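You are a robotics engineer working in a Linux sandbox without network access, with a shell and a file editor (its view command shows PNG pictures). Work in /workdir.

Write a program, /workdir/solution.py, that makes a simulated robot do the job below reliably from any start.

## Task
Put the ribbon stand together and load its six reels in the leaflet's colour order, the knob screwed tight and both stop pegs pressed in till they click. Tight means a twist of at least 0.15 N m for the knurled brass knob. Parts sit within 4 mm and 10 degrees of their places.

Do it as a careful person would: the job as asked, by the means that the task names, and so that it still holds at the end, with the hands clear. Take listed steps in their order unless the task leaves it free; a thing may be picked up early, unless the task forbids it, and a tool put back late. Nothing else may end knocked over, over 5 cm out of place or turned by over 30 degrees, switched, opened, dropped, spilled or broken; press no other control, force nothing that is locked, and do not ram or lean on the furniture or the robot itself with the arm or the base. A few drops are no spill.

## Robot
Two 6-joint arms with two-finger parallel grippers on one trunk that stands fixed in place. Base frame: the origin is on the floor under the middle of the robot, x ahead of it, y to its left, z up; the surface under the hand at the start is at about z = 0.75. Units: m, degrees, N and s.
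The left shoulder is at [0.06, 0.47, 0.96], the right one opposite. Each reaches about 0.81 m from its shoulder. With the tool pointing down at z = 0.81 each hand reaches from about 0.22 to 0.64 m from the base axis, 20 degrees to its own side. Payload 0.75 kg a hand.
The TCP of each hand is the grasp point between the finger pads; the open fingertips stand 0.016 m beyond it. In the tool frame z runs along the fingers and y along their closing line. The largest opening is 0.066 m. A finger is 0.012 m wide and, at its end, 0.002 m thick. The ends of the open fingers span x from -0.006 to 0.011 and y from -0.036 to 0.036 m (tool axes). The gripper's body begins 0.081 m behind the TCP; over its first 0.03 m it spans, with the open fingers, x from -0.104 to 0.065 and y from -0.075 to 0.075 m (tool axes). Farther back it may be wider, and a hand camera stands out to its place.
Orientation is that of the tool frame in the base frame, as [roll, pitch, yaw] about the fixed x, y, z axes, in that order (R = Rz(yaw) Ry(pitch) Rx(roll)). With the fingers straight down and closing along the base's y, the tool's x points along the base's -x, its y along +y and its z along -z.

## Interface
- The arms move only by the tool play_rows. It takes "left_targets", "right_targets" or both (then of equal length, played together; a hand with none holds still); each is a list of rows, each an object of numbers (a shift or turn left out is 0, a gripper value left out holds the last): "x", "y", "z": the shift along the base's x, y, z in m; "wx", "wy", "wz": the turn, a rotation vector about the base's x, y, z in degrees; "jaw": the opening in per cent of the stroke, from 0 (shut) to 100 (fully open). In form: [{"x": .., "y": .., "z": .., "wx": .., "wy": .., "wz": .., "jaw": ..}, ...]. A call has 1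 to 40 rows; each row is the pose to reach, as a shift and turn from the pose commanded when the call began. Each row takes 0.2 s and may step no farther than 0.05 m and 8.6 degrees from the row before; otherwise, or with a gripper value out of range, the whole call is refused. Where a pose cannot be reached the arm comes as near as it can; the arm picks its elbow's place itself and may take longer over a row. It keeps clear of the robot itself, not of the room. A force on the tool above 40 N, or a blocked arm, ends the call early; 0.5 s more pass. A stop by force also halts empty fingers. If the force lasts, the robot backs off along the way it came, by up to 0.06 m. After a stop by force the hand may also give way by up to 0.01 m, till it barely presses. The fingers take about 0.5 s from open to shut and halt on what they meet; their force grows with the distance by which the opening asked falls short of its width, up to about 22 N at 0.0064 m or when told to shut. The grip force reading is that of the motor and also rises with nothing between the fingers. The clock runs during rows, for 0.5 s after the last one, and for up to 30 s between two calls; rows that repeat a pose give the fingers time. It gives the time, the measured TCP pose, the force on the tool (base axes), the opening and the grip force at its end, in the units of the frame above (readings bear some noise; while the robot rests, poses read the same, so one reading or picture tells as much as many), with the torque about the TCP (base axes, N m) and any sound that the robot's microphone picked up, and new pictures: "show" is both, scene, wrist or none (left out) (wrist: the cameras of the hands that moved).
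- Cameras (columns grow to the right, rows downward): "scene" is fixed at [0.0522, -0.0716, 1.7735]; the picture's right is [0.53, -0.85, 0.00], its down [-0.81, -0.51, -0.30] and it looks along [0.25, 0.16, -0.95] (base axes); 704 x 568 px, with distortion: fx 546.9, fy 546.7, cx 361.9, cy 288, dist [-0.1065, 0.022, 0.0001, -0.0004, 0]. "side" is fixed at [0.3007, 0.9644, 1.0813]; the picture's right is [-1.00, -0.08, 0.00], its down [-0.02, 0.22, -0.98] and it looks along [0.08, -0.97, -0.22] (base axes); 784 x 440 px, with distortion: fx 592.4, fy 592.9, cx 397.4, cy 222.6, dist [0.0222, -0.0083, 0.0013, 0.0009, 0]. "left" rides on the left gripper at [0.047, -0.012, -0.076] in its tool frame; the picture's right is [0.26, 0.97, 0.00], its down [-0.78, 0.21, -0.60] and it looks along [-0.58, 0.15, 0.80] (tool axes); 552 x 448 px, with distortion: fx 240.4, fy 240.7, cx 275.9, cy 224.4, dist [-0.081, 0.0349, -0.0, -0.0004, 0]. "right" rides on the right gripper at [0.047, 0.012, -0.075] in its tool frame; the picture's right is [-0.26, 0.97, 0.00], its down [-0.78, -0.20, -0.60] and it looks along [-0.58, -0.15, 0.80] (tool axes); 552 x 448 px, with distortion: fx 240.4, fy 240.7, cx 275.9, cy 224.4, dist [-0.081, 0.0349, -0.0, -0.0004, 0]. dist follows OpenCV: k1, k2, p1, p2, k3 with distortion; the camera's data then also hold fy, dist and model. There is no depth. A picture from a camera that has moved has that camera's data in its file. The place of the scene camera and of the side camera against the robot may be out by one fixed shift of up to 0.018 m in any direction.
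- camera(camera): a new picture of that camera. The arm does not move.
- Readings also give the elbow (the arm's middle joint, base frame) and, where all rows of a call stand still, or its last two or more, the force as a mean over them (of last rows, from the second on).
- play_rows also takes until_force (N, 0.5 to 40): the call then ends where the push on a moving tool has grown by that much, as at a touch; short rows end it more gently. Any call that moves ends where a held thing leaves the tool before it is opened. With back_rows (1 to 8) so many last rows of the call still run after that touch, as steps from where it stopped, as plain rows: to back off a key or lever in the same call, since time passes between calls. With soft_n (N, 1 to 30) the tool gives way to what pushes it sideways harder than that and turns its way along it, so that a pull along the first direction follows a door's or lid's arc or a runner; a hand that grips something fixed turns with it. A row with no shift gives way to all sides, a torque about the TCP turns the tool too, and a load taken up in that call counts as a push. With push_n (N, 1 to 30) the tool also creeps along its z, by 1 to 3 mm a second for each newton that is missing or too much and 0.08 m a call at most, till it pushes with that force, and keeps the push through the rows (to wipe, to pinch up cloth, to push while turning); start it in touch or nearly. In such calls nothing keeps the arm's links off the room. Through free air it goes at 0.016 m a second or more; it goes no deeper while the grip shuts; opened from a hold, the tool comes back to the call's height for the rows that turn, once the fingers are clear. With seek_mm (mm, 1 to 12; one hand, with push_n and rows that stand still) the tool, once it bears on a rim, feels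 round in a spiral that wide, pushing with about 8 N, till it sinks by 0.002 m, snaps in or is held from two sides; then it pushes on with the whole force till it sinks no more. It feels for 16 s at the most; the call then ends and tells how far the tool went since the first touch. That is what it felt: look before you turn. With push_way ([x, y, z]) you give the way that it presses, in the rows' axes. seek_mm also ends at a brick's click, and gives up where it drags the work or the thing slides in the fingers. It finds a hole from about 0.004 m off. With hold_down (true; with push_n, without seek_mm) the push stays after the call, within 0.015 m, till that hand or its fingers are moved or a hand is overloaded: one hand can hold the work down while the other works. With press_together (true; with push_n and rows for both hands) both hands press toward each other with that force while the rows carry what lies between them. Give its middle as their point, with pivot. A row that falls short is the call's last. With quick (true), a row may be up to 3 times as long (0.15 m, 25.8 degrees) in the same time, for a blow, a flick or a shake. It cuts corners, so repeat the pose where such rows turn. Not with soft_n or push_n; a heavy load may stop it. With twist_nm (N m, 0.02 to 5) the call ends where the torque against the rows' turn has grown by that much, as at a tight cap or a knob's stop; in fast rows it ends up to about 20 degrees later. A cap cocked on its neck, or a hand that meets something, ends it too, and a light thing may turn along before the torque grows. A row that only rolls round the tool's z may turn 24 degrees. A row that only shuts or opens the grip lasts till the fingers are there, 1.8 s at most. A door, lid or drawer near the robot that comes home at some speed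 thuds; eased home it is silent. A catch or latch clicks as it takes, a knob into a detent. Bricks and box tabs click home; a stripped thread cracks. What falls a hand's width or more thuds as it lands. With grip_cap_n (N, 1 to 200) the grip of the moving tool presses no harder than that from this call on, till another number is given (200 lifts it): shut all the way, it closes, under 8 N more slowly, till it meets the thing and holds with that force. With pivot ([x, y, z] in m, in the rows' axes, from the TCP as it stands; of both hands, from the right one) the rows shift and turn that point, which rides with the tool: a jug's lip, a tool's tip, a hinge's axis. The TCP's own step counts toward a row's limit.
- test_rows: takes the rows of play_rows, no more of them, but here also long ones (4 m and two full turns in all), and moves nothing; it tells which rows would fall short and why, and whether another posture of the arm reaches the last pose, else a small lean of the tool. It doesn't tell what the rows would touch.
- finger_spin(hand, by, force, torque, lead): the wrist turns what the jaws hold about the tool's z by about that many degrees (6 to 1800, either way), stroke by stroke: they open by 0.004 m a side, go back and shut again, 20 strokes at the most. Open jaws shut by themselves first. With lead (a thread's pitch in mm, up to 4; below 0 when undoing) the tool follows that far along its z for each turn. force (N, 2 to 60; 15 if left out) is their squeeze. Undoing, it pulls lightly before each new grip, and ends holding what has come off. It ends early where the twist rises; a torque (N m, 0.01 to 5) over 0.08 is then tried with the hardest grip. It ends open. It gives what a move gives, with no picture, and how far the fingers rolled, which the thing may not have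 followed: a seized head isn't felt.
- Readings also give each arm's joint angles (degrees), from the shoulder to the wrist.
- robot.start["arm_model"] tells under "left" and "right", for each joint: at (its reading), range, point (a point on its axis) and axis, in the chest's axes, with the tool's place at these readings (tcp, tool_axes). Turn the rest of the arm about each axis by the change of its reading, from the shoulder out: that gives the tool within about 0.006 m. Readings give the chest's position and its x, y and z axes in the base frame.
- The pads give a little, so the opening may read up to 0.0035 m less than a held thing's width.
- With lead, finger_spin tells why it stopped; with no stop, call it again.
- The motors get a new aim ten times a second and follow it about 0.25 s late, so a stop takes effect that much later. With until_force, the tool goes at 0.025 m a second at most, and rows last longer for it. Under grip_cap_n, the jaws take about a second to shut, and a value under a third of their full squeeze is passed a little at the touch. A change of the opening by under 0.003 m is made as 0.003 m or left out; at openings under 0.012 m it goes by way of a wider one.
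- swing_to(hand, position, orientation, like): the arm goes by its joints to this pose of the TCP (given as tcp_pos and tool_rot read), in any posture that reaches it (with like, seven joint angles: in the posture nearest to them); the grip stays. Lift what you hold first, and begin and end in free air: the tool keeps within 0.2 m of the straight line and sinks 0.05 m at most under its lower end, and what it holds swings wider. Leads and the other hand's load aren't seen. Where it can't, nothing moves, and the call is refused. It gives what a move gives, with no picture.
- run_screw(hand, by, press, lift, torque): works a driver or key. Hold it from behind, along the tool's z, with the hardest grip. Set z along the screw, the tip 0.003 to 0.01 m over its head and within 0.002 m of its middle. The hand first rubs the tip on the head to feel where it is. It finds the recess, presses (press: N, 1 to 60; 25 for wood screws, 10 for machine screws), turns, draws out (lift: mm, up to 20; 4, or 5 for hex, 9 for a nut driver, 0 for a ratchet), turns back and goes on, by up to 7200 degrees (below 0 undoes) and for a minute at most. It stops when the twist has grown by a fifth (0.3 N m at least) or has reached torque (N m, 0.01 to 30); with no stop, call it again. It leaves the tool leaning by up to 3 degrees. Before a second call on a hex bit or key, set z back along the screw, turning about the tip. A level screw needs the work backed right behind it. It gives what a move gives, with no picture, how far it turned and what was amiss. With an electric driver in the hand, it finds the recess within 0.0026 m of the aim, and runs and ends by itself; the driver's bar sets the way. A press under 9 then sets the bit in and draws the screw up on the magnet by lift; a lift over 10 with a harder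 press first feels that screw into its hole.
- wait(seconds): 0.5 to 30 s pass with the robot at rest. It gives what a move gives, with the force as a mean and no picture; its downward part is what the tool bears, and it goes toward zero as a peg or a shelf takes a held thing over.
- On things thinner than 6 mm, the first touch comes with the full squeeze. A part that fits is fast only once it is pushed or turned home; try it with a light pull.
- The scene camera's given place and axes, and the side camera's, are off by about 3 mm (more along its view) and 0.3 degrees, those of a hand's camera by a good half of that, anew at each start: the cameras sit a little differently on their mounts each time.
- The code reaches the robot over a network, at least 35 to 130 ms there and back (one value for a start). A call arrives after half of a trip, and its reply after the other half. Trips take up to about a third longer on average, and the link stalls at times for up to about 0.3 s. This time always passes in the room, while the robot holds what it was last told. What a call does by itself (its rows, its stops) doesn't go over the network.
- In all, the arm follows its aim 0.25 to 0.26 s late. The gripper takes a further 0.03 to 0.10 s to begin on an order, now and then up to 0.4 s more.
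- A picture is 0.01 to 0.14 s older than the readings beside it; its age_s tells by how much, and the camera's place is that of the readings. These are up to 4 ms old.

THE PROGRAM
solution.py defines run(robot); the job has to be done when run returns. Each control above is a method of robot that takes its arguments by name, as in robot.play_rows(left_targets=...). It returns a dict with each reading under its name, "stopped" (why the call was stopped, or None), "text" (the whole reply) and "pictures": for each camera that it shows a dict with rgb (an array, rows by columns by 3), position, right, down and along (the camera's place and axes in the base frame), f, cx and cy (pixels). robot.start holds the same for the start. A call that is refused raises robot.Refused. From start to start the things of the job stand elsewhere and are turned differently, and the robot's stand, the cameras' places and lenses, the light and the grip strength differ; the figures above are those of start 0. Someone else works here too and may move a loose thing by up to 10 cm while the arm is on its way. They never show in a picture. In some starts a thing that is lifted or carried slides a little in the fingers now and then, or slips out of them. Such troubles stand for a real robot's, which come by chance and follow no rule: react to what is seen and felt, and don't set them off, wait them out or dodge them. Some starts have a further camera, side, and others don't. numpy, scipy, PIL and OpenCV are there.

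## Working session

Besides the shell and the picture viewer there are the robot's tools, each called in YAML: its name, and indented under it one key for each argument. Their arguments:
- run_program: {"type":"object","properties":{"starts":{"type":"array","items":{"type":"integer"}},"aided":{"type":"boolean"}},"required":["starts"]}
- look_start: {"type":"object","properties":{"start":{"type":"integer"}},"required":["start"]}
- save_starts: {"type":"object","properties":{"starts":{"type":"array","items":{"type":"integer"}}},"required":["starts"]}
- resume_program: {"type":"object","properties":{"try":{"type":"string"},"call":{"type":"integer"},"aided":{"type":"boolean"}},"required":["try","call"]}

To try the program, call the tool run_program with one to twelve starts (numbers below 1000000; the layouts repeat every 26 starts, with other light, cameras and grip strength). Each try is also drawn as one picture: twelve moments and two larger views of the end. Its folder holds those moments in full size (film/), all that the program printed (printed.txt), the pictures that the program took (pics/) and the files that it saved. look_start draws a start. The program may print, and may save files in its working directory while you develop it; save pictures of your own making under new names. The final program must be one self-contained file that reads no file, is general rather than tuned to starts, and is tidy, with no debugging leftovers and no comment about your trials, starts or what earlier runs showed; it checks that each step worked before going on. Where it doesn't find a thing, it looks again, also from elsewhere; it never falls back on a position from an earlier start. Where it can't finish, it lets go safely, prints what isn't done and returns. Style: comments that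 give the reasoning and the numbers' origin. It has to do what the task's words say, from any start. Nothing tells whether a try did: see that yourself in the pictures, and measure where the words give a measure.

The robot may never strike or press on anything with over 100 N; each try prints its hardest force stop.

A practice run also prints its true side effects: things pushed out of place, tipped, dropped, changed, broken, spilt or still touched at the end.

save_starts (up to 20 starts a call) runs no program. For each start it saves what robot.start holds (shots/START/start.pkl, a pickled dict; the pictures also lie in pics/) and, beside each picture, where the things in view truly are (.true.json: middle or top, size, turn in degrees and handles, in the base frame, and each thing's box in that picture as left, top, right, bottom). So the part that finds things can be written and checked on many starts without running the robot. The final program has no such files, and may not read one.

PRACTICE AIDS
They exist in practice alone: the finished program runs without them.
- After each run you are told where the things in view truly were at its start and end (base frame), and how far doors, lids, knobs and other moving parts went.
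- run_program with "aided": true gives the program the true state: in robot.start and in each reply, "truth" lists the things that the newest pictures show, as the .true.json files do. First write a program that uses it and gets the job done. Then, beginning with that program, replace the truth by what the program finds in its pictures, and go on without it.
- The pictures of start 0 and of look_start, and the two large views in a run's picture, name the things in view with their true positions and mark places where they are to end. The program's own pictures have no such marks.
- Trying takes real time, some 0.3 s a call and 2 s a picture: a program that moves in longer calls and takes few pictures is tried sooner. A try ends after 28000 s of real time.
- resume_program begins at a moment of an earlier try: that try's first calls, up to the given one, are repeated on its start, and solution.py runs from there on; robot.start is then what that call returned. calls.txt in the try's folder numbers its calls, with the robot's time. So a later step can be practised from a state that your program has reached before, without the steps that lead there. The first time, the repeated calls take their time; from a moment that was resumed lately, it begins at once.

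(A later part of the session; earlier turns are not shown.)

View /workdir/runs/066_start325/film.png

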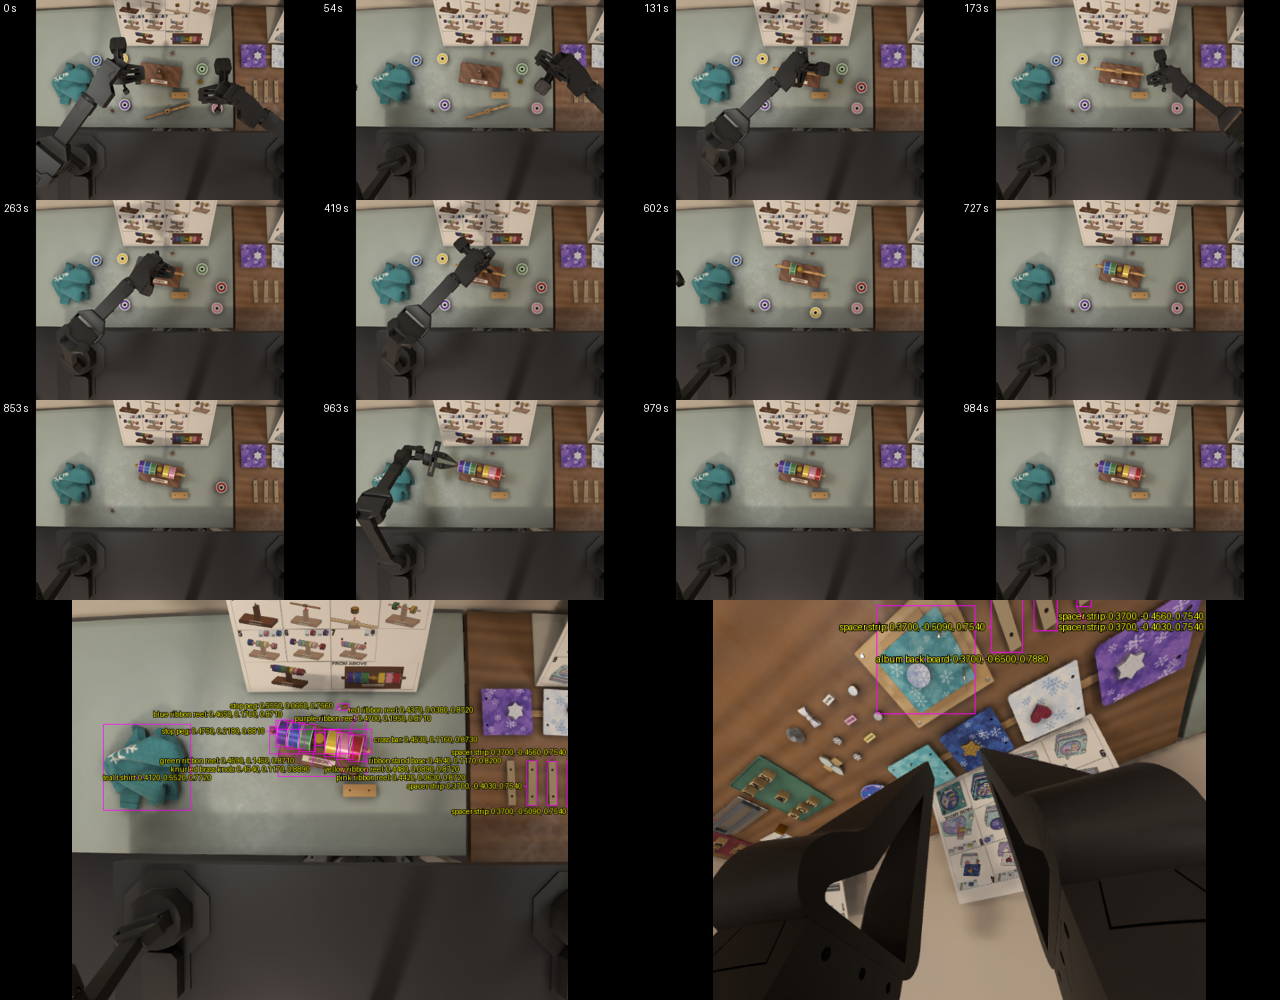

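```bash
cd /workdir; cat src/g_plan.py src/h_hand.py
```

```text
# ---------------------------------------------------------------------------
# Planning: which hand takes a part how, where it is handed over, and where the stand must stand.
# ---------------------------------------------------------------------------
STANDOFF = 0.07         # a hand looks at a part from this far back along its fingers
LIFT = 0.05             # and lifts it this far, over the other parts
PEEK = 0.022            # a held part hides the stud, so the hand looks past it from either side
RELAY_COST = 2.5        # putting a part down and taking it again, on the scale of Arm.strain

# A way holds a part's poses (stand axes) as it goes on, once for each turn that the part is free to make.
Way = namedtuple("Way", "kind poses costs")
Grasp = namedtuple("Grasp", "cost arm site hold")


def stud_way(kind, turns, height):
    """Down over the stud, for a part of that height."""
    top = STUD_TOP + height / 2
    run = pose(None, [(0, 0, top + 0.03), (0, PEEK, top + 0.012), (0, -PEEK, top + 0.012), (0, 0, SEAT + 0.024)])
    return Way(kind, pose(rot_z(vec(*turns)))[:, None] @ run, np.zeros(len(turns)))


def end_way(kind, turn, points):
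    """At an end of the bar, turned as `turn` says or up to 30 degrees off that about the part's axis."""
    spins = vec(0, 15, -15, 30, -30)
    return Way(kind, pose((turn @ rot_z(spins))[:, None], points), np.abs(spins) / 15)


def reel_way(end, place):
    return end_way(REEL, frame((end, 0, 0), -UP), [(end * x, 0, BAR_AXIS) for x in (0.16, place + 0.015)])


def peg_way(end):
    seated = BAR_AXIS + ROD_RADIUS + PEG_HEAD / 2
    points = [(end * (PEG_HOLE + 0.02), 0, seated + 0.03), (end * PEG_HOLE, 0, seated)]
    return end_way(PEG, frame(UP, (end, 0, 0)), points)


BAR_WAY = stud_way(BAR, (0, 180), HUB_HEIGHT)
KNOB_WAY = stud_way(KNOB, range(0, 360, 45), KNOB_HEIGHT)
END_WAYS = [way for end in (-1, 1) for way in (reel_way(end, REEL_PLACES[0]), peg_way(end))]


class Planner:
    def __init__(self, cell):
        self.cell = cell
        self.failures = Counter()       # a grasp or a move that has failed gives way to the next best
        self.hemmed_in = []             # parts that no hand gets at till the stand has made room

    def way_costs(self, arm, way, part, stands, obstacles):
        """The cost of each turn of a way, for a part that lies so in the hand, at one stand pose or many."""
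        runs = stands[..., None, None, :, :] @ way.poses @ inv(part)
        return arm.strain(runs, way.kind.opening, obstacles) + way.costs

    def best_turn(self, arm, way, part):
        """The cost and the end pose of the best turn of a way, with the stand where it is."""
        costs = self.way_costs(arm, way, part, self.cell.stand.pose, self.cell.obstacles(*self.assembly()))
        return costs.min(), way.poses[costs.argmin(), -1]

    def assembly(self):
        stand = self.cell.stand
        return [part for part in self.cell.parts if part is stand or part.rides(stand)]

    def grasp_costs(self, arm, thing, sites, hold, obstacles):
        """The cost of taking a part up from each site (or rolling it over), or of putting it down there."""
        tools = sites @ inv(hold.part)
        run = [tools @ pose(None, -back * UP) for back in (0.0, STANDOFF / 2, STANDOFF)] + [shifted(tools, LIFT * UP)]
        run += [sites @ step @ inv(hold.part) for step in thing.rest.roll if hold.final]
        return arm.strain(np.stack(run, -3), hold.opening or thing.kind.opening, obstacles)

    def grasps(self, thing, avoid=()):
        """For each arm and hold, the best way to take a part from where it lies."""
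        sites = np.array([turned(thing.pose, rot_z(spin)) for spin in thing.rest.spins])
        obstacles, found = self.cell.obstacles(thing, also=avoid), []
        for arm, hold in product(self.cell.arms, thing.rest.holds):
            costs = self.grasp_costs(arm, thing, sites, hold, obstacles) + hold.cost
            costs += 0.7 * self.failures[thing, arm, id(hold)]
            if np.isfinite(costs.min()):
                found.append(Grasp(costs.min(), arm, sites[costs.argmin()], hold))
        return sorted(found, key=lambda grasp: grasp.cost)

    def best_few(self, grasps, count=4):
        return [grasp for arm in self.cell.arms for grasp in [g for g in grasps if g.arm is arm][:count]]

    def onward(self, rest, way):
        """The holds from a rest that lead onto the stand (or roll the part over), as grasps with no site."""
        grasps = [Grasp(hold.cost + (0.0 if rest.roll else self.best_turn(arm, way, hold.part)[0]), arm, None, hold)
                  for arm, hold in product(self.cell.arms, rest.holds) if hold.final]
        return sorted((grasp for grasp in grasps if np.isfinite(grasp.cost)), key=lambda grasp: grasp.cost)

    def site_costs(self, thing, sites, things):
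        """What it costs to lay a part at each site: it needs bare table, and room among the things."""
        balls = thing.shape.balls
        centres = moved_balls(sites, balls)
        bare = (self.cell.bare[cell_of(centres)] - balls[:, 3]).min(-1)
        room = Obstacles(things, None).clearance(centres, balls[:, 3]).min(-1)
        # A peg may roll, so the edge of the table is kept at a distance.
        return np.where((bare > 0.012) & (room > 0.012), 2 * np.maximum(1 - bare / 0.05, 0) + (1 - room / 0.05), np.inf)

    def lay_down(self, thing, grasps, onward=None, avoid=(), run=()):
        """The best of the grasps and a site to lay the part at, from which one of `onward` takes it up again.

        The site leaves room for the things to `avoid`, and for the stand to slide through the poses of `run`.
        """
        rest = thing.rest
        x, y = np.mgrid[0.24:0.66:0.025, -0.45:0.6:0.025].reshape(2, -1, 1)
        sites = rest.at(x, y, vec(*ALL_ROUND))
        lane = [Thing("room", STAND, place=T) for T in run]
        costs = self.site_costs(thing, sites, [*self.cell.known(thing), *avoid, *lane])
        free = np.isfinite(costs).any(1)
        sites, costs = sites[free], costs[free] + np.linalg.norm(sites[free][..., :3, 3] - thing.pose[:3, 3], axis=-1)
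        obstacles = Obstacles([other for other in self.cell.known(thing) if not other.rides(thing)] + list(avoid),
                              self.cell.clutter)
        if onward is not None:
            taking = np.min([np.full(costs.shape, np.inf)] + [
                self.grasp_costs(grasp.arm, thing, sites, grasp.hold, obstacles) + grasp.cost
                for grasp in self.best_few(onward, 3)], axis=0)
            costs = costs + np.min([np.roll(taking, -spin // 15, 1) for spin in rest.spins], axis=0)
        sites, costs = sites[np.isfinite(costs)], costs[np.isfinite(costs)]
        best = (np.inf, None, None)
        for grasp in self.best_few(grasps) if len(sites) else ():
            total = costs + grasp.cost + self.grasp_costs(grasp.arm, thing, sites, grasp.hold, obstacles)
            best = min(best, (total.min(), grasp, sites[total.argmin()]), key=lambda entry: entry[0])
        return best

    def fetch(self, thing, way):
        """The grasp to begin with, and the site to lay the part at if that grasp doesn't lead onto the stand."""
        grasps, onward = self.grasps(thing), self.onward(thing.rest, way)
        best = min([(grasp.cost + next_.cost - grasp.hold.cost, grasp, None) for grasp, next_ in product(grasps, onward)
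                    if grasp.arm is next_.arm and grasp.hold is next_.hold] + [(np.inf, None, None)],
                   key=lambda entry: entry[0])
        if best[0] > RELAY_COST + 1.0:
            cost, grasp, site = self.lay_down(thing, grasps, onward)
            best = min(best, (cost + RELAY_COST, grasp, site), key=lambda entry: entry[0])
        return best

    def work_costs(self, stands, ways):
        """How awkward the ways are, each with its best arm, for each of these poses of the stand."""
        obstacles = Obstacles([self.cell.leaflet, self.cell.platform], self.cell.clutter)
        costs = sum((25.0 * (self.gaps(stands, part) < 0.05) for part in self.hemmed_in), np.zeros(len(stands)))
        for way in ways:
            able = np.isfinite(costs)
            part = way.kind.rests[0].holds[0].part
            costs[able] += np.min([self.way_costs(arm, way, part, stands[able], obstacles).min(-1)
                                   for arm in self.cell.arms], axis=0)
        return costs

    def stand_run(self, ways):
        """How to slide the stand to where the ways are easy: the first grasp, its run of poses, the parts in its way.

        It is the cheapest path over a grid of the stand's poses, with a layer for standing free and one for each grasp.
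        """
        cell, stand = self.cell, self.cell.stand
        loose = cell.loose()
        fixed = [thing for thing in cell.known(*loose, *self.assembly()) if thing.carrier is None]
        sites, tightness, here, (froms, tos, lengths) = self.stand_grid(fixed)
        count, obstacles = len(sites), Obstacles(fixed, cell.clutter)
        gaps = np.array([self.gaps(sites, part) for part in loose]).reshape(-1, count)
        # A part is in the way where the stand comes within 12 mm of it, or nearer than it is already.
        hit = gaps < np.minimum(0.012, gaps[:, [here]] - 0.001)
        asides = np.array([RELAY_COST + 10 * self.failures[part] if self.grasps(part) else 1000.0 for part in loose])
        lengths = lengths + tightness[tos] + asides @ (hit[:, tos] & ~hit[:, froms])
        grasps, edges = [Grasp(0.0, arm, stand.pose, hold) for arm, hold in product(cell.arms, stand.rest.holds)], []
        first = {(grasp.arm, id(grasp.hold)): grasp.cost for grasp in self.grasps(stand)}
        for layer, grasp in enumerate(grasps, 1):
            strains = self.grasp_costs(grasp.arm, stand, sites, grasp.hold, obstacles)
            taking = strains + grasp.hold.cost
            taking[here] = first.get((grasp.arm, id(grasp.hold)), np.inf)
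            # The wrist can't roll on from one end of its range to the other.
            q = grasp.arm.margins(sites @ inv(grasp.hold.part))[0][:, 3::2]
            smooth = np.abs(q[froms] - q[tos]).max(1) < 90
            sliding = np.where(smooth, lengths + 0.02 * (strains[froms] + strains[tos]), np.inf)
            free, held = np.arange(count), layer * count + np.arange(count)
            for edge in ((free, held, taking + RELAY_COST), (held, free, strains + 0.01),
                         (held[froms], held[tos], sliding)):
                edges.append(np.array(edge)[:, np.isfinite(edge[2])])
        rows, columns, weights = np.hstack(edges)
        graph = csr_matrix((weights, (rows.astype(int), columns.astype(int))), ((len(grasps) + 1) * count,) * 2)
        costs, previous = dijkstra(graph, indices=here, return_predecessors=True, limit=500.0)
        costs = costs[:count] + self.site_costs(stand, sites, fixed)
        # A part that ends close to the stand is harder to take.
        costs += 1.5 * (~hit * np.maximum(1 - gaps / 0.05, 0)).sum(0)
        able = np.isfinite(costs)
        work = self.work_costs(sites[able], ways)
        costs[able] += np.where(work < self.work_costs(sites[[here]], ways) - 1.0, 1.5 * work, np.inf)
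        if not np.isfinite(costs.min()):
            return None, None, []
        path = [costs.argmin()]
        while path[0] != here:
            path.insert(0, previous[path[0]])
        run = np.array(list(takewhile(lambda node: node >= count, path[1:]))) % count
        return grasps[path[1] // count - 1], sites[run], [part for part, near in zip(loose, hit) if near[run].any()]

    def stand_grid(self, fixed):
        """Poses of the stand, 15 mm and 15 degrees apart, on bare table and clear of the fixed things.

        Gives them, a cost for each that is in a tight spot, the number of the present one, and the steps between them.
        """
        stand, balls = self.cell.stand, self.cell.stand.shape.balls
        steps = np.mgrid[-20:21, -20:21, -8:9].reshape(3, -1).T
        sites = stand.rest.at(*(vec(*stand.pose[:2, 3], stand.yaw()) + steps * (0.015, 0.015, 15)).T)
        here = len(steps) // 2
        bare = (self.cell.bare[cell_of(moved_balls(sites, balls))] - balls[:, 3]).min(-1)
        able = (bare > min(0.0, bare[here]) - 0.005) & (np.hypot(*steps.T[:2]) < 20.5)
        room = np.full(len(steps), -np.inf)
        room[able] = np.min([self.gaps(sites[able], thing) for thing in fixed], axis=0)
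        able = room > min(0.005, room[here] - 0.002)
        numbers = np.pad(np.where(able, np.cumsum(able) - 1, -1).reshape(41, 41, 17), 1, constant_values=-1)
        links = []
        for step in steps[np.abs(steps).max(1) == 1]:
            tos = numbers[tuple((steps[able] + step + (21, 21, 9)).T)]
            # A metre of sliding costs 4, a quarter turn 1.
            length = norm(step * (0.06, 0.06, 1 / 6))
            links.append((np.flatnonzero(tos >= 0), tos[tos >= 0], np.full((tos >= 0).sum(), length)))
        tightness = 1.5 * np.maximum(1 - room[able] / 0.015, 0)
        return sites[able], tightness, able[:here].sum(), map(np.concatenate, zip(*links))

    def gaps(self, stands, thing):
        """How far a thing lies from the stand at each of these poses; the smaller of the two is taken as balls."""
        stand = self.cell.stand
        if thing.kind.rests[0] is None:
            shape, balls, poses = thing.shape, stand.shape.balls, inv(thing.pose) @ stands
        else:
            shape, balls, poses = stand.shape, thing.shape.balls, inv(stands) @ thing.pose
        return (shape.distance(moved_balls(poses, balls)) - balls[:, 3]).min(-1)


# ---------------------------------------------------------------------------
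# Handling: taking parts up, laying them down, and moving the stand.
# ---------------------------------------------------------------------------
class Handler:
    def __init__(self, cell):
        self.cell, self.planner = cell, Planner(cell)

    def grip(self, part, grasp):
        """Come in along the fingers, looking twice on the way, and grip the part."""
        cell, arm, held = self.cell, grasp.arm, grasp.hold.part
        middle = apply(inv(held), GRIP) * (part.kind is BAR, 0, 1)      # the part's middle between the pads

        def tool(back):
            return part.pose @ inv(held) @ pose(None, (0, 0, -back))

        def cost(site):
            return self.planner.grasp_costs(arm, part, site[None], grasp.hold, cell.obstacles(part))[0]

        part.put(grasp.site)
        self.planner.failures[part, arm, id(grasp.hold)] += 1
        cell.move(arm, tool(STANDOFF), grasp.hold.opening or part.kind.opening)
        arm.way_out = arm.pose
        for back, reach in ((0.03, 0.02), (0.0, 0.004)):
            cell.watch(arm.look(), part, reach, middle)
            # Following a part that lies a few degrees otherwise swings the wide gripper by centimetres.
            if np.greater(gap(part.pose, grasp.site), (0.004, 3.0)).any() and cost(part.pose) > cost(grasp.site) + 1.5:
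                raise Moved(f"the {part.name} does not lie as planned")
            arm.settle(tool(back), way=arm.pose[:3, 2], within=0.001, tries=3)
            if gap(arm.pose, tool(back))[0] > 0.005:
                raise Trouble(f"the {arm.hand} hand does not get to the {part.name}")
        arm.set_jaw(0.0, 4)
        # The pads centre the part and square it; about their closing line it stays as it lay.
        lay = inv(arm.pose) @ part.pose
        shift = (apply(lay, middle) - apply(held, middle)) * (1, 0, 1)
        turn = rot_y(rotvec(lay[:3, :3] @ held[:3, :3].T)[1])
        part.put(arm.pose @ turned(shifted(held, shift), turn, middle), arm)
        part.askew = False
        cell.check_grip(arm)
        self.planner.failures[part, arm, id(grasp.hold)] -= 1

    def pick(self, part, grasp):
        arm = grasp.arm
        self.grip(part, grasp)
        # A part that has rolled under the platform is drawn out first.
        under = PLATFORM_EDGE + 0.003 - (moved_balls(part.pose, part.shape.balls)[:, 0] - part.shape.balls[:, 3]).min()
        if under > 0:
            arm.glide(shifted(arm.pose, (under, 0, 0)), 0.004)
        arm.way_out = shifted(arm.pose, LIFT * UP)
        arm.withdraw()
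        self.cell.measure_hold(arm, arm.look())

    def roll_over(self, part, grasp):
        """Turn a part that lies wrongly past its edge, and let it tip onto its next face."""
        arm, rests = grasp.arm, part.kind.rests
        self.grip(part, grasp)
        for T in part.pose @ np.array(part.rest.roll) @ inv(part.local):
            arm.glide(T, 0.004)
        arm.relax()
        level = grasp.site[2, 3] - part.rest.pose[2, 3]
        part.rest = rests[rests.index(part.rest) - 1]
        part.put(part.levelled(shifted(part.pose, (level + part.rest.pose[2, 3] - part.pose[2, 3]) * UP)))
        self.let_go(arm, arm.width + 0.011, arm.pose @ pose(None, (0, 0, -STANDOFF)))

    def slide_stand(self, grasp, run):
        """At long reach the arm can't lift the stand, so it slides. Aiming 12 mm high takes off most of its weight."""
        arm, stand = grasp.arm, self.cell.stand
        self.grip(stand, grasp)
        tools = run @ inv(stand.rest.at(*stand.pose[:2, 3], stand.yaw())) @ arm.pose
        try:
            legs = [arm.line(shifted(A, 0.012 * UP), shifted(B, 0.012 * UP), 0.008) for A, B in zip(tools, tools[1:])]
            if not all(legs):
                self.planner.failures[stand, arm, id(grasp.hold)] += 5
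                raise Trouble(f"the {arm.hand} arm can't slide the stand that way")
            arm.follow(sum(legs, []))
            arm.glide(tools[-1])
        finally:
            arm.relax()
            stand.put(stand.rest.at(*stand.pose[:2, 3], stand.yaw()))
            self.let_go(arm, STAND.opening, arm.pose @ pose(None, (0, 0, -STANDOFF)))

    def put_down(self, arm, site):
        """Lower the held part at a site till the table bears it, and let go."""
        cell, part = self.cell, self.cell.held(arm)

        def tool(up):
            T = site @ inv(part.local)
            tips = np.vstack([apply(T, on_finger(FINGER_BLADE, sign, arm.width)) for sign in (-1, 1)])
            return shifted(T, (up + max(0.0, TABLE + 0.002 - tips[:, 2].min())) * UP)

        cell.move(arm, tool(LIFT))
        cell.measure_hold(arm, arm.look())
        arm.way_out = arm.pose
        arm.glide(tool(0.01), rest=0)
        # The table's height is known to some 1.5 mm, and the soft arm takes up that much.
        arm.glide(tool(-0.0015), 0.003)
        arm.relax()
        part.put(part.levelled(shifted(part.pose, (site[2, 3] - part.pose[2, 3]) * UP)))
        self.let_go(arm, arm.width + 0.014, arm.pose @ pose(None, (0, 0, -STANDOFF)))

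    def let_go(self, arm, opening, way_out):
        arm.way_out = way_out
        arm.set_jaw(opening)
        arm.withdraw()

    def set_down(self, arm, onward=None):
        """Find a site for the held part, as it lies in the fingers now, and put it there."""
        part = self.cell.held(arm)
        for held, next_ in product((part.local, part.rest.holds[0].part), (onward, None)):
            _, _, site = self.planner.lay_down(part, [Grasp(0.0, arm, None, Hold(held))], next_)
            if site is not None:
                part.put(arm.pose @ held, arm)
                return self.put_down(arm, site)
        raise Trouble(f"there is no room for the {part.name}")

    def lay_aside(self, part, avoid, run=()):
        """Move a part off the stand's run, to where it can still be taken when something stands as `avoid` says."""
        _, grasp, site = self.planner.lay_down(part, self.planner.grasps(part), None, avoid, run)
        if grasp is None:
            self.planner.failures[part] += 1
            raise Trouble(f"the {part.name} can't be moved out of the way")
        self.pick(part, grasp)
        self.put_down(grasp.arm, site)
        self.cell.survey()

    def fetch(self, part, way):
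        """Get the part into a hand so that it can go its way; gives the arm and the turn that suits the way best.

        No hand reaches all of the table and both ends of the bar, so the part may be handed over by way of the table.
        """
        cell, planner = self.cell, self.planner
        for _ in range(9):
            if part.carrier is None:
                cell.require(part)
                _, grasp, site = planner.fetch(part, way)
                if grasp is None:
                    self.free(part)
                    continue
                try:
                    (self.roll_over if part.rest.roll and site is None else self.pick)(part, grasp)
                except Moved:
                    if part.missing:
                        raise
                    # The hand has seen how it lies now.
                    grasp.arm.withdraw()
                    continue
                if site is not None:
                    self.put_down(grasp.arm, site)
                if part.carrier is None:
                    cell.survey()
                    continue
            arm = part.carrier
            cost, end = planner.best_turn(arm, way, part.local)
            suits = any(hold.final and hold.near(part.local) for hold in part.rest.holds)
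            if np.isfinite(cost) and suits and not part.askew and not part.rest.roll:
                return arm, end[:3, :3]
            self.set_down(arm, planner.onward(part.rest, way))
            cell.survey()
        raise Trouble(f"no hand gets a good hold of the {part.name}")

    def free(self, part):
        """Clear away the nearest neighbour of a part that no hand can get at, or have the stand make room."""
        room = Thing("room", Kind(Shape().rod(2, (0, 0, 0), 0.02, 0.07, "card")), place=pose(None, part.pose[:3, 3]))
        near = [(other.shape.distance(apply(inv(other.pose), part.pose[:3, 3])), other)
                for other in self.cell.loose() if other is not part and self.planner.grasps(other)]
        distance, other = min(near, key=lambda entry: entry[0], default=(np.inf, None))
        if self.planner.gaps(self.cell.stand.pose, part) < min(distance, 0.05) and part not in self.planner.hemmed_in:
            self.planner.hemmed_in.append(part)
            raise Trouble(f"the stand hems in the {part.name}")
        if distance > 0.1:
            raise Trouble(f"no hand can get at the {part.name}")
        self.lay_aside(other, [room])

    def place_stand(self, ways, bearable):
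        """Slide the stand to where the ways are easy, if they cost more than `bearable` where it is."""
        cell, planner, stand = self.cell, self.planner, self.cell.stand
        for _ in range(12):
            cell.require(stand)
            cost = planner.work_costs(stand.pose[None], ways)[0]
            if cost <= bearable:
                return
            grasp, run, in_way = planner.stand_run(ways)
            if grasp is None:
                break
            if in_way:
                self.lay_aside(in_way[0], [Thing("room", LOADED, place=run[-1])], run[1:])
            else:
                self.slide_stand(grasp, run)
                planner.hemmed_in.clear()
                cell.survey()
        if not np.isfinite(cost):
            raise Trouble("the stand can't be brought within reach of both hands")

    def clear_round_stand(self):
        """Move the parts that would be hard to get at once the stand is loaded."""
        room = [Thing("room", LOADED, place=self.cell.stand.pose)]
        for part in self.cell.loose():
            now, later = (min([grasp.cost for grasp in self.planner.grasps(part, avoid)], default=np.inf)
                          for avoid in ((), room))
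            if later > now + RELAY_COST:
                self.lay_aside(part, room)
```

```bash
cd /workdir; cat src/i_job.py src/z_main.py
```

```text
# ---------------------------------------------------------------------------
# The job, in the leaflet's steps. Each step may be begun again after trouble.
# ---------------------------------------------------------------------------
Step = namedtuple("Step", "name way work")
PUSHING_TIP = vec(0.0094, 0, 0.016)     # the fingertips' edge that leads when the tilted hand pushes a reel
PRESSING_TIP = vec(-0.0004, 0, 0.016)   # and their other edge, which is then the lowest
REEL_SAG = BORE_RADIUS - ROD_RADIUS     # a reel hangs on the bar
KNOB_HOLD = KNOB.rests[0].holds[0].part
# The knob's middle when 4 mm of the stud are inside it and its thread begins, and when it bears on the hub.
KNOB_PERCHED, KNOB_SEATED = STUD_TOP - 0.004 + KNOB_HEIGHT / 2, SEAT + HUB_HEIGHT + KNOB_HEIGHT / 2
KNOB_PITCH = 0.001
# A hole takes up a miss of about 1.5 mm, so a pin that misses is tried again that far to each side.
HOPS = [0.0015 * vec(x, y, 0) for x, y in ((0, 0), (1, 0), (-1, 0), (0, 1), (0, -1), (2, 0), (-2, 0),
                                          (1, 1), (-1, -1), (1, -1), (-1, 1))]
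TIGHT = 0.23        # N m: the 0.15 that the task asks, 0.06 for the wrist's own friction, and some to spare


class Job(Handler):
    def steps(self):
        order = self.cell.order
        steps = [Step("cross bar", BAR_WAY, self.fit_bar), Step("knob", KNOB_WAY, self.fit_knob)]
        for (k, place), end in product(enumerate(REEL_PLACES), (-1, 1)):
            reel = self.cell.reels[order[3 + k] if end > 0 else order[2 - k]]
            steps.append(Step(reel.name, reel_way(end, place), partial(self.load_reel, reel, end, place)))
        for name, end in (("first", -1), ("second", 1)):
            steps.append(Step(f"{name} stop peg", peg_way(end), partial(self.fit_peg, end)))
        return steps + [Step("checking the reels' places", peg_way(1), self.check_reels)]

    def sight(self, arm, reach, pivot):
        """Measure the held part and the stand in one picture, so that the arm's own error drops out."""
        cell, picture = self.cell, arm.look()
        if cell.held(arm) and not cell.measure_hold(arm, picture):
            cell.held(arm).askew = True
            raise Trouble(f"the {cell.held(arm).name} can't be made out in the fingers")
        cell.watch(picture, cell.stand, reach, pivot)
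        return picture

    def sight_end(self, arm, reach, end):
        """Like sight, and then go by the bar's end itself, which is nearer and what matters."""
        cell, bar, point = self.cell, self.cell.bar, vec(end * PEG_HOLE, 0, 0)
        picture = self.sight(arm, reach, point + BAR_AXIS * UP)
        bodies, axes = [(thing.shape, thing.pose) for thing in cell.known(bar)], bar.pose[:3, :3]
        # Only right over it does the hand see enough of the end to seek it along the bar.
        shifts = (0.0,) if reach > 0.01 else (0.0, -0.003, 0.003, -0.006, 0.006)
        spread = vec(0.1, 0.1, 0.3, 0.0015, 0.0015, 0.001)
        fit = max((fit_part(picture, bar.shape, shifted(bar.pose, shift * axes[:, 0]), spread, 0.0, bodies, axes)
                   for shift in shifts), key=lambda fit: fit.amount)
        if fit.share > bar.kind.share:
            cell.stand.put(shifted(cell.stand.pose, apply(fit.pose, point) - apply(bar.pose, point)))
        return picture

    def seen_on_stand(self, picture, part, guesses, spread):
        """Where the picture shows a part that sits on the stand, in the stand's axes."""
        stand = self.cell.stand
        fit = fit_thing(picture, part, guesses, spread, 0.0, self.cell.known(part), stand.pose[:3, :3])
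        if fit.share < part.kind.share:
            raise Trouble(f"the {part.name} can't be made out on the stand")
        return inv(stand.pose) @ fit.pose

    def best_hand(self, way):
        """The arm and the turn for going back to a part that is on the stand already."""
        options = [(*self.planner.best_turn(arm, way, way.kind.rests[0].holds[0].part), arm) for arm in self.cell.arms]
        _, end, arm = min(options, key=lambda option: option[0])
        return arm, end[:3, :3]

    def feel_in(self, arm, mouth, tip, beside):
        """Lower the held part's point `tip` 3 mm past the pose `mouth`, where a pin meets its hole.

        The part's distance from the camera is uncertain by 4 mm; a touch `beside` the mouth settles it.
        Gives a function that tells the tip's height over the mouth.
        """
        part = self.cell.held(arm)

        def tool(shift):
            return mouth @ pose(None, shift - tip) @ inv(part.local)

        def height():
            return (apply(part.pose, tip) - mouth[:3, 3])[2]

        # A picture can't tell well how a touch has tilted the part, so it gets one round for each grip.
        part.askew = True
        if not arm.feel(shifted(tool(0.007 * UP), beside), apply(part.local, tip), 0.012):
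            raise Trouble(f"the {part.name} does not meet the stand")
        sight_line = apply(part.pose, tip) - (arm.pose @ arm.mount)[:3, 3]
        part.put(shifted(part.pose, -height() / sight_line[2] * sight_line), arm)
        for shift in HOPS:
            arm.glide(shifted(arm.pose, (0.004 - height()) * UP), 0.003)
            arm.feel(tool(shift + 0.002 * UP), apply(part.local, tip), 0.006)
            # A hole may be snug: 6 N take a peg's pin only 2 to 5 mm in, but beside the hole they take it nowhere.
            for force in (6, 6, 9, 9):
                if height() < -0.003 or arm.press(apply(part.local, tip), force)[2] > -0.0005 and height() > -0.0015:
                    break
            if height() < -0.003:
                return height
        raise Trouble(f"the {part.name} does not go on")

    # -- Bar and knob -------------------------------------------------------
    def onto_stud(self, arm, turn, thickness):
        """Look at the stud from either side of the held part, and feel the part's hole onto it."""
        cell, stand, part = self.cell, self.cell.stand, self.cell.held(arm)
        top, underside = STUD_TOP * UP, -thickness / 2 * UP

        def tool(aside, up):
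            return stand.pose @ pose(turn, top) @ pose(None, (0, aside, up) - underside) @ inv(part.local)

        cell.move(arm, tool(0, 0.03))
        arm.way_out = arm.pose
        self.sight(arm, 0.02, top)
        peeks = []
        for aside in (PEEK, -PEEK):
            arm.glide(tool(aside, 0.012))
            self.sight(arm, 0.004, top)
            peeks.append(stand.pose)
        stand.put(between(*peeks, 0.5))
        arm.way_out = tool(0, 0.03)
        mouth = stand.pose @ pose(turn, top)
        return self.feel_in(arm, mouth, underside, -0.007 * mouth[:3, 1])

    def fit_bar(self):
        cell, bar = self.cell, self.cell.bar
        if bar.carrier is cell.stand:
            return
        arm, turn = self.fetch(bar, BAR_WAY)
        height = self.onto_stud(arm, turn, HUB_HEIGHT)
        # Let go any higher, the bar cocks on the stud; so it is pressed onto its seat. If it lands on a cheek,
        # it is lifted a little and tried farther to one side, or turned.
        middle, across, seat = bar.local[:3, 3], cell.stand.pose[:3, 1], SEAT - STUD_TOP
        arm.glide(shifted(arm.pose, (seat - height()) * UP), 0.003)
        for aside, wiggle in ((0, 0), (-0.002, 0), (0.003, 0), (-0.001, 2.5), (0, -5)):
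            if aside or wiggle:
                arm.glide(turned(shifted(arm.pose, 0.003 * UP + aside * across), rot_z(wiggle), middle), 0.003)
            for force in (6, 6, 9, 12):
                if arm.press(middle, force)[2] > -0.0005 and height() < seat + 0.002:
                    break
            if height() < seat + 0.002:
                break
        arm.relax()
        self.sight(arm, 0.004, STUD_TOP * UP)
        # From above, heights read up to 4 mm too large; on top of the cheeks the bar would be 6 mm higher still.
        x, y, z = (inv(cell.stand.pose) @ bar.pose)[:3, 3]
        if math.hypot(x, y) > 0.003 or z > BAR_AXIS + 0.0055:
            raise Trouble("the cross bar does not reach its seat")
        bar.put(cell.stand.pose @ pose(None, BAR_AXIS * UP), cell.stand)
        self.let_go(arm, BAR.opening, arm.way_out)

    def fit_knob(self):
        cell, stand, knob = self.cell, self.cell.stand, self.cell.knob
        if knob.carrier is stand:
            arm, turn = self.best_hand(KNOB_WAY)
            cell.move(arm, stand.pose @ pose(turn, (STUD_TOP + 0.04) * UP) @ inv(KNOB_HOLD), KNOB.opening)
            arm.way_out = arm.pose
            self.sight(arm, 0.02, STUD_TOP * UP)
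        else:
            arm, turn = self.fetch(knob, KNOB_WAY)
            self.onto_stud(arm, turn, KNOB_HEIGHT)
            arm.relax()
            knob.put(stand.pose @ pose(None, KNOB_PERCHED * UP), stand)
            self.wind(arm)
        if not knob.firm:
            self.screw_knob(arm)
        self.let_go(arm, KNOB.opening, arm.way_out)
        # The bar had 2.5 degrees of play between the cheeks; now it is fast.
        picture = self.sight(arm, 0.01, STUD_TOP * UP)
        bar = self.seen_on_stand(picture, cell.bar, [cell.bar.pose], vec(0.2, 0.2, 2.0, 0.002, 0.002, 0.002))
        cell.bar.put(stand.pose @ pose(rot_z(bearing(bar[:3, 0])), BAR_AXIS * UP), stand)
        cell.bar.firm = True

    def screw_knob(self, arm):
        """A fingertip that catches on the hub could feign the stop, so two more grips must find the knob tight."""
        knob, stops = self.cell.knob, 0
        for _ in range(18):
            self.regrip(arm)
            stops = stops + 1 if (self.tighten if stops else self.wind)(arm) else 0
            if stops == 3:
                knob.local, knob.firm = pose(None, KNOB_SEATED * UP), True
                return
        raise Trouble("the knob does not come tight")

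    def regrip(self, arm):
        """Open, roll the wrist back to the start of its range, and shut again with the knob in the pads' middle."""
        knob = self.cell.knob
        arm.set_jaw(KNOB.opening)
        arm.roll(165 * SIDE[arm.hand] - arm.aim[5], 20)
        for _ in range(2):
            self.sight(arm, 0.01, STUD_TOP * UP)
            R = frame(-UP, arm.pose[:3, 0])
            T = pose(R, knob.pose[:3, 3] - R @ KNOB_HOLD[:3, 3])
            far = gap(arm.pose, T)[0] > 0.006
            arm.settle(T, within=0.001, tries=3)
            if not far:
                break
        arm.way_out = shifted(arm.pose, 0.04 * UP)
        arm.set_jaw(0.0)
        self.cell.check_grip(arm, knob)

    def wind(self, arm):
        """Turn the knob clockwise through the wrist's whole range; tells whether it has met the hub.

        The hand goes round the knob's axis, 4 mm off its own, and bears down a little, or the stand would walk.
        """
        knob, T, before, stopped = self.cell.knob, arm.pose, arm.q[5], False
        middle = (inv(T) @ knob.pose)[:3, 3] * (1, 0, 1)
        postures = [arm.posture(T @ turned(pose(None, KNOB_PITCH * turn / 360 * UP), rot_z(turn), middle))
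                    for turn in np.arange(7.0, 163.0 + SIDE[arm.hand] * before, 7.0)]
        postures = [q for q in postures if q is not None]
        while postures and not stopped:
            stopped = arm.play(arm.aims(postures[:23]), twist_nm=0.1, push_n=5)["stopped"]
            postures = postures[23:]
            self.cell.check_grip(arm, knob)
        arm.relax()
        knob.local = pose(None, max(KNOB_SEATED, knob.local[2, 3] - KNOB_PITCH * abs(arm.q[5] - before) / 360) * UP)
        return bool(stopped)

    def tighten(self, arm):
        """Turn on by 4 degrees at a time; tells whether the knob stands the twist that is asked.

        A stop on twist would turn the wrist back a little, and the knob with it. 8 N straight down keep
        the stand from turning, but take from the pads' hold, so the push is eased when they slide.
        The pads slip round before anything can be harmed.
        """
        middle, firm, force, slid = (inv(arm.pose) @ self.cell.knob.pose)[:3, 3] * (1, 0, 1), 0, 8, 0.0
        for _ in range(10):
            sunk = -arm.press(middle, force, arm.posture(arm.pose @ turned(np.eye(4), rot_z(4), middle)))[2]
            force, slid = max(force - 2 * (sunk > 0.0005), 2), slid + sunk
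            # 6 mm farther down the fingertips would rub on the hub, which feigns a twist.
            if slid > 0.0045:
                break
            firm += arm.torque[2] > TIGHT
            if firm == 2:
                break
        arm.relax()
        self.cell.check_grip(arm, self.cell.knob)
        return firm > 0

    # -- Reels --------------------------------------------------------------
    def load_reel(self, reel, end, place):
        bar, way = self.cell.bar, reel_way(end, place)
        if reel.carrier is bar:
            held = REEL.rests[0].holds[0].part
            arm, turn = self.best_hand(way)
        else:
            arm, turn = self.fetch(reel, way)
            self.thread_reel(arm, turn, end)
            held = reel.local
            reel.put(bar.pose @ pose(turn, (0, 0, -REEL_SAG) + (inv(bar.pose) @ reel.pose)[:3, 3] * (1, 0, 0)), bar)
            arm.set_jaw(REEL.opening)
        self.push_reel(arm, reel, turn @ held[:3, :3].T, end, place)
        reel.firm = True

    def thread_reel(self, arm, turn, end):
        """The bar's chamfer takes up 2.8 mm. The reel goes on till its outer face is 11 mm past the bar's end."""
        cell, reel, tip = self.cell, self.cell.held(arm), vec(end * BAR_END, 0, BAR_AXIS)

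        def tool(x, aside=np.zeros(3)):
            # In these pictures a reel seems 0.7 mm higher than it is.
            return cell.bar.pose @ pose(turn, (end * x, 0, 0.0007) + turn @ aside) @ inv(reel.local)

        cell.move(arm, tool(0.16))
        arm.way_out = arm.pose
        self.sight(arm, 0.02, tip)
        # A hard shove would rock the stand and shift the reels on it, so the hand feels for the bar's end.
        for shift in HOPS[:7]:
            arm.glide(tool(0.134))
            self.sight(arm, 0.004, tip)
            if not arm.feel(tool(0.130, shift), reel.local[:3, 3], 0.010, -end * cell.bar.pose[:3, 0]):
                break
        else:
            raise Trouble(f"the {reel.name} does not find the bar's end")
        arm.glide(tool(0.090), 0.003)
        self.sight(arm, 0.004, tip)
        if norm((inv(cell.bar.pose) @ reel.pose)[:3, 3] - (end * 0.090, 0, 0)) > 0.005:
            raise Trouble(f"the {reel.name} does not go onto the bar")
        arm.relax()

    def push_reel(self, arm, reel, turn, end, place):
        """With the fingertips astride the bar, push the reel to its place; it can't be drawn back, so in stages."""
        cell, bar = self.cell, self.cell.bar
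        along = end * bar.pose[:3, 0]

        def tool(x):
            """The hand that touches a reel whose middle is at x."""
            return bar.pose @ pose(turn, (end * (x + REEL_WIDTH / 2), 0, 0) - turn @ PUSHING_TIP)

        def put(x):
            reel.local = pose(reel.local[:3, :3], (end * x, 0, -REEL_SAG))

        def measure():
            picture = self.sight(arm, 0.006, vec(end * place, 0, BAR_AXIS))
            guesses = [shifted(reel.pose, shift * along) for shift in (0.0, -0.004, 0.004, 0.008)]
            x = end * self.seen_on_stand(picture, reel, guesses, vec(2, 2, 2, 0.005, 0.0015, 0.0015))[0, 3]
            put(x)
            return x

        if arm.way_out is None:
            cell.move(arm, tool(0.125), 0.024)
            self.sight(arm, 0.02, vec(end * BAR_END, 0, BAR_AXIS))
        arm.way_out = tool(0.125)
        arm.glide(tool(end * reel.local[0, 3] + 0.015))
        arm.set_jaw(0.024)
        x = measure()
        if x > place + 0.002:
            goal = min(x - 0.001, place + 0.006)
            arm.glide(tool(goal), 0.004)
            put(goal)
            x = measure()
        # Once the fingertips touch the reel, it goes as far as they do.
        for _ in range(4):
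            if x > place + 0.0015:
                arm.glide(shifted(arm.pose, (place + 0.0005 - x) * along), 0.002)
                put(place + 0.0005)
                x = measure()
        arm.withdraw()
        if x > place + 0.003:
            raise Trouble(f"the {reel.name} stops {1000 * (x - place):.0f} mm short of its place")

    def check_reels(self):
        """Later work may have nudged a reel. One that is over 2.5 mm off its place is slid back."""
        cell = self.cell
        reels = [cell.reels[colour] for colour in cell.order]
        places = vec(*(-place for place in REEL_PLACES[::-1]), *REEL_PLACES)
        for _ in range(6):
            if len(cell.survey()) < len(reels):
                raise Trouble("not all reels are to be seen on the bar")
            misses = vec(*(reel.local[0, 3] for reel in reels)) - places
            if np.abs(misses).max() < 0.0025:
                return
            self.slide_reel(reels[np.abs(misses).argmax()], -misses[np.abs(misses).argmax()])
        raise Trouble("a reel does not stay in its place")

    def slide_reel(self, reel, shift):
        """Take a reel by its rim from above, and move it along the bar."""
        cell, bar = self.cell, self.cell.bar
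        turns = np.array([tool_turn(*angles) for angles in product((0, 180), (0, 20, -20), (0, 25, -25))])
        tools = pose(turns, reel.local[:3, 3])[:, None] @ pose(None, [-GRIP, -GRIP - STANDOFF * UP])
        obstacles = cell.obstacles(*self.planner.assembly())
        costs = np.array([arm.strain(bar.pose @ tools, STROKE, obstacles) for arm in cell.arms])
        which, best = np.unravel_index(costs.argmin(), costs.shape)
        arm, (tool, standoff) = cell.arms[which], tools[best]
        cell.move(arm, bar.pose @ standoff, STROKE)
        arm.way_out = arm.pose
        self.sight(arm, 0.02, apply(bar.local, reel.local[:3, 3]))
        arm.settle(bar.pose @ tool, way=arm.pose[:3, 2], within=0.001, tries=3)
        arm.set_jaw(0.0, 4)
        cell.check_grip(arm, reel)
        arm.glide(shifted(arm.pose, shift * bar.pose[:3, 0]), 0.002)
        arm.relax()
        reel.local[0, 3] += shift
        self.let_go(arm, STROKE, arm.pose @ pose(None, (0, 0, -STANDOFF)))

    # -- Pegs ---------------------------------------------------------------
    def fit_peg(self, end):
        cell, way = self.cell, peg_way(end)

        def cost(peg):
            return -np.inf if peg.carrier else self.planner.fetch(peg, way)[0] if peg.known else np.inf

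        peg = next((peg for peg in cell.pegs if peg.carrier is cell.bar and end * peg.local[0, 3] > 0), None)
        if peg is None:
            peg = min((peg for peg in cell.pegs if peg.carrier is not cell.bar), key=cost)
            self.start_peg(*self.fetch(peg, way), end)
        if not peg.firm:
            self.press_peg(peg, end)
        peg.put(cell.bar.pose @ pose(peg.local[:3, :3], (end * PEG_HOLE, 0, ROD_RADIUS + PEG_HEAD / 2)), cell.bar)

    def start_peg(self, arm, turn, end):
        """Feel the pin into its hole, and press it as hard as the pads bear."""
        cell, bar, peg = self.cell, self.cell.bar, self.cell.held(arm)
        hole = vec(end * PEG_HOLE, 0, ROD_RADIUS)

        def tool(out, up):
            return bar.pose @ pose(turn, hole + (end * out, 0, up) - PEG_TIP) @ inv(peg.local)

        cell.move(arm, tool(0.02, 0.015))
        arm.way_out = arm.pose
        self.sight_end(arm, 0.02, end)
        arm.settle(tool(0, 0.008), apply(peg.local, PEG_TIP), tries=2)
        arm.way_out = tool(0, 0.015)
        self.sight_end(arm, 0.004, end)
        height = self.feel_in(arm, bar.pose @ pose(turn, hole), PEG_TIP, 0.0045 * end * bar.pose[:3, 0])
        # Most pegs click at 11 to 14 N; from about 17 N on the pads slide down the head.
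        with suppress(Trouble):
            peg.firm = self.press_home(arm, apply(peg.local, PEG_TIP), PEG_PIN + height(), 14)
        # A pin that is under 5 mm in would fall out, and the hand also sinks when the pin slides off the bar.
        # But pads that have left the head must open anyhow, since they may be on the bar's end, which is as thick.
        if not peg.firm and self.pads_on_head(arm, peg):
            if height() > -0.005 or norm((apply(inv(bar.pose) @ peg.pose, PEG_TIP) - hole)[:2]) > 0.004:
                raise Trouble("the stop peg has missed its hole")
        way_out = tool(0.03, 0.01)
        peg.put(bar.pose @ pose(turn, hole + max(height(), -PEG_PIN) * UP - PEG_TIP), bar)
        self.let_go(arm, PEG.opening, way_out)

    def pads_on_head(self, arm, peg):
        """Measure how far the held peg has slid up between the pads; tells whether they still have its head."""
        picture, before = arm.look(), peg.pose
        guesses = [shifted(before, slide * UP) for slide in np.arange(0.0, 0.022, 0.003)]
        peg.put(fit_thing(picture.showing(picture.rgb), peg, guesses, vec(0.1, 0.1, 0.1, 0.001, 0.001, 0.003), 0.0,
                          self.cell.known(peg)).pose, arm)
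        return peg.pose[2, 3] - before[2, 3] < PEG_HEAD / 2 and arm.width > PEG.widths[0]

    def press_home(self, arm, tip, depth, most):
        """Press ever harder till it clicks, and tell whether it did. Going past `depth` or sideways is a slip."""
        clicks, gone, force = self.cell.clicks, np.zeros(3), 8
        while self.cell.clicks == clicks and force <= most and norm(gone[:2]) < 0.0035 and -gone[2] < depth + 0.003:
            step = arm.press(tip, force)
            gone += step
            force += 3 * (step[2] > -0.0007)
        arm.relax()
        return self.cell.clicks > clicks

    def press_peg(self, peg, end):
        """Press on the head with the shut fingertips, which can push harder than the pads hold."""
        cell, bar = self.cell, self.cell.bar
        arm, turn = self.best_hand(peg_way(end))
        turn = turn @ PEG.rests[0].holds[1].part[:3, :3].T

        def tool(up):
            return bar.pose @ pose(turn, (end * PEG_HOLE, 0, ROD_RADIUS + PEG_HEAD + up) - turn @ PRESSING_TIP)

        cell.move(arm, tool(0.03), 0.0)
        arm.way_out = arm.pose
        self.sight_end(arm, 0.02, end)
        if not arm.feel(tool(PEG_PIN), PRESSING_TIP, PEG_PIN + 0.004):
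            peg.lose()
            raise Trouble("the stop peg is not in its hole")
        # From 30 N on the stand might tip.
        peg.firm = self.press_home(arm, PRESSING_TIP, arm.pose[2, 3] - tool(-0.002)[2, 3], 26)
        arm.withdraw()
        if not peg.firm:
            raise Trouble("the stop peg does not click")

    # -- Going through the steps --------------------------------------------
    def recover(self):
        """Take the hands back into free air; fingers that shouldn't hold anything open first."""
        for arm in self.cell.arms:
            if self.cell.held(arm):
                with suppress(Trouble):
                    self.cell.check_grip(arm)
            with suppress(Trouble):
                if arm.way_out is not None:
                    arm.relax()
                    if not self.cell.held(arm):
                        arm.set_jaw(arm.width + 0.012)
                    arm.withdraw()

    def attempt(self, name, work, tries=7):
        for _ in range(tries):
            try:
                return work()
            except Trouble as trouble:
                print(f"{name}: {trouble}")
                self.recover()
        raise Trouble(f"gave up at: {name}")

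    def prepare(self, steps):
        """Look at the table afresh and see that the stand stands well for the steps that are left."""
        cell = self.cell
        cell.survey()
        cell.require(cell.stand)
        ways, bare = [step.way for step in steps], cell.bar.carrier is not cell.stand
        # The bare stand is easily moved; later it stays where it is, unless the next step can hardly be done there.
        ahead, bearable = (ways, 4.0) if bare else (ways[:1], 20.0)
        awkward = self.planner.work_costs(cell.stand.pose[None], ahead)[0] > bearable
        for arm in cell.arms:
            part = cell.held(arm)
            needed = part and part.kind is steps[0].way.kind and (part.kind is not REEL or part.name == steps[0].name)
            if part and (awkward or not needed):
                self.set_down(arm)
                cell.survey()
        if awkward:
            self.place_stand([way for way in ways if way.kind in (BAR, KNOB)] + END_WAYS, 4.0)
        if bare and not any(map(cell.held, cell.arms)):
            self.clear_round_stand()

    def do(self, steps):
        self.prepare(steps)
        steps[0].work()

    def finish(self):
        """Lay down whatever a hand still holds, and take the hands clear."""
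        for arm in self.cell.arms:
            if self.cell.held(arm):
                self.attempt("letting go", partial(self.set_down, arm), 3)
        for arm in self.cell.arms:
            self.attempt("parking", partial(self.cell.park, arm), 3)


def run(robot):
    job, steps = Job(Cell(robot)), None
    try:
        job.attempt("finding the arms' errors", job.cell.calibrate, 3)
        job.attempt("reading the leaflet", job.cell.require, 2)
        steps = job.steps()
        while steps:
            job.attempt(steps[0].name, partial(job.do, steps))
            steps.pop(0)
    except Trouble as trouble:
        print(trouble)
    with suppress(Trouble):
        job.finish()
    if steps == []:
        print("Done: the stand is together, loaded and pegged.")
    else:
        print("Not done:", ", ".join(step.name for step in steps) if steps else "all of the job")
```

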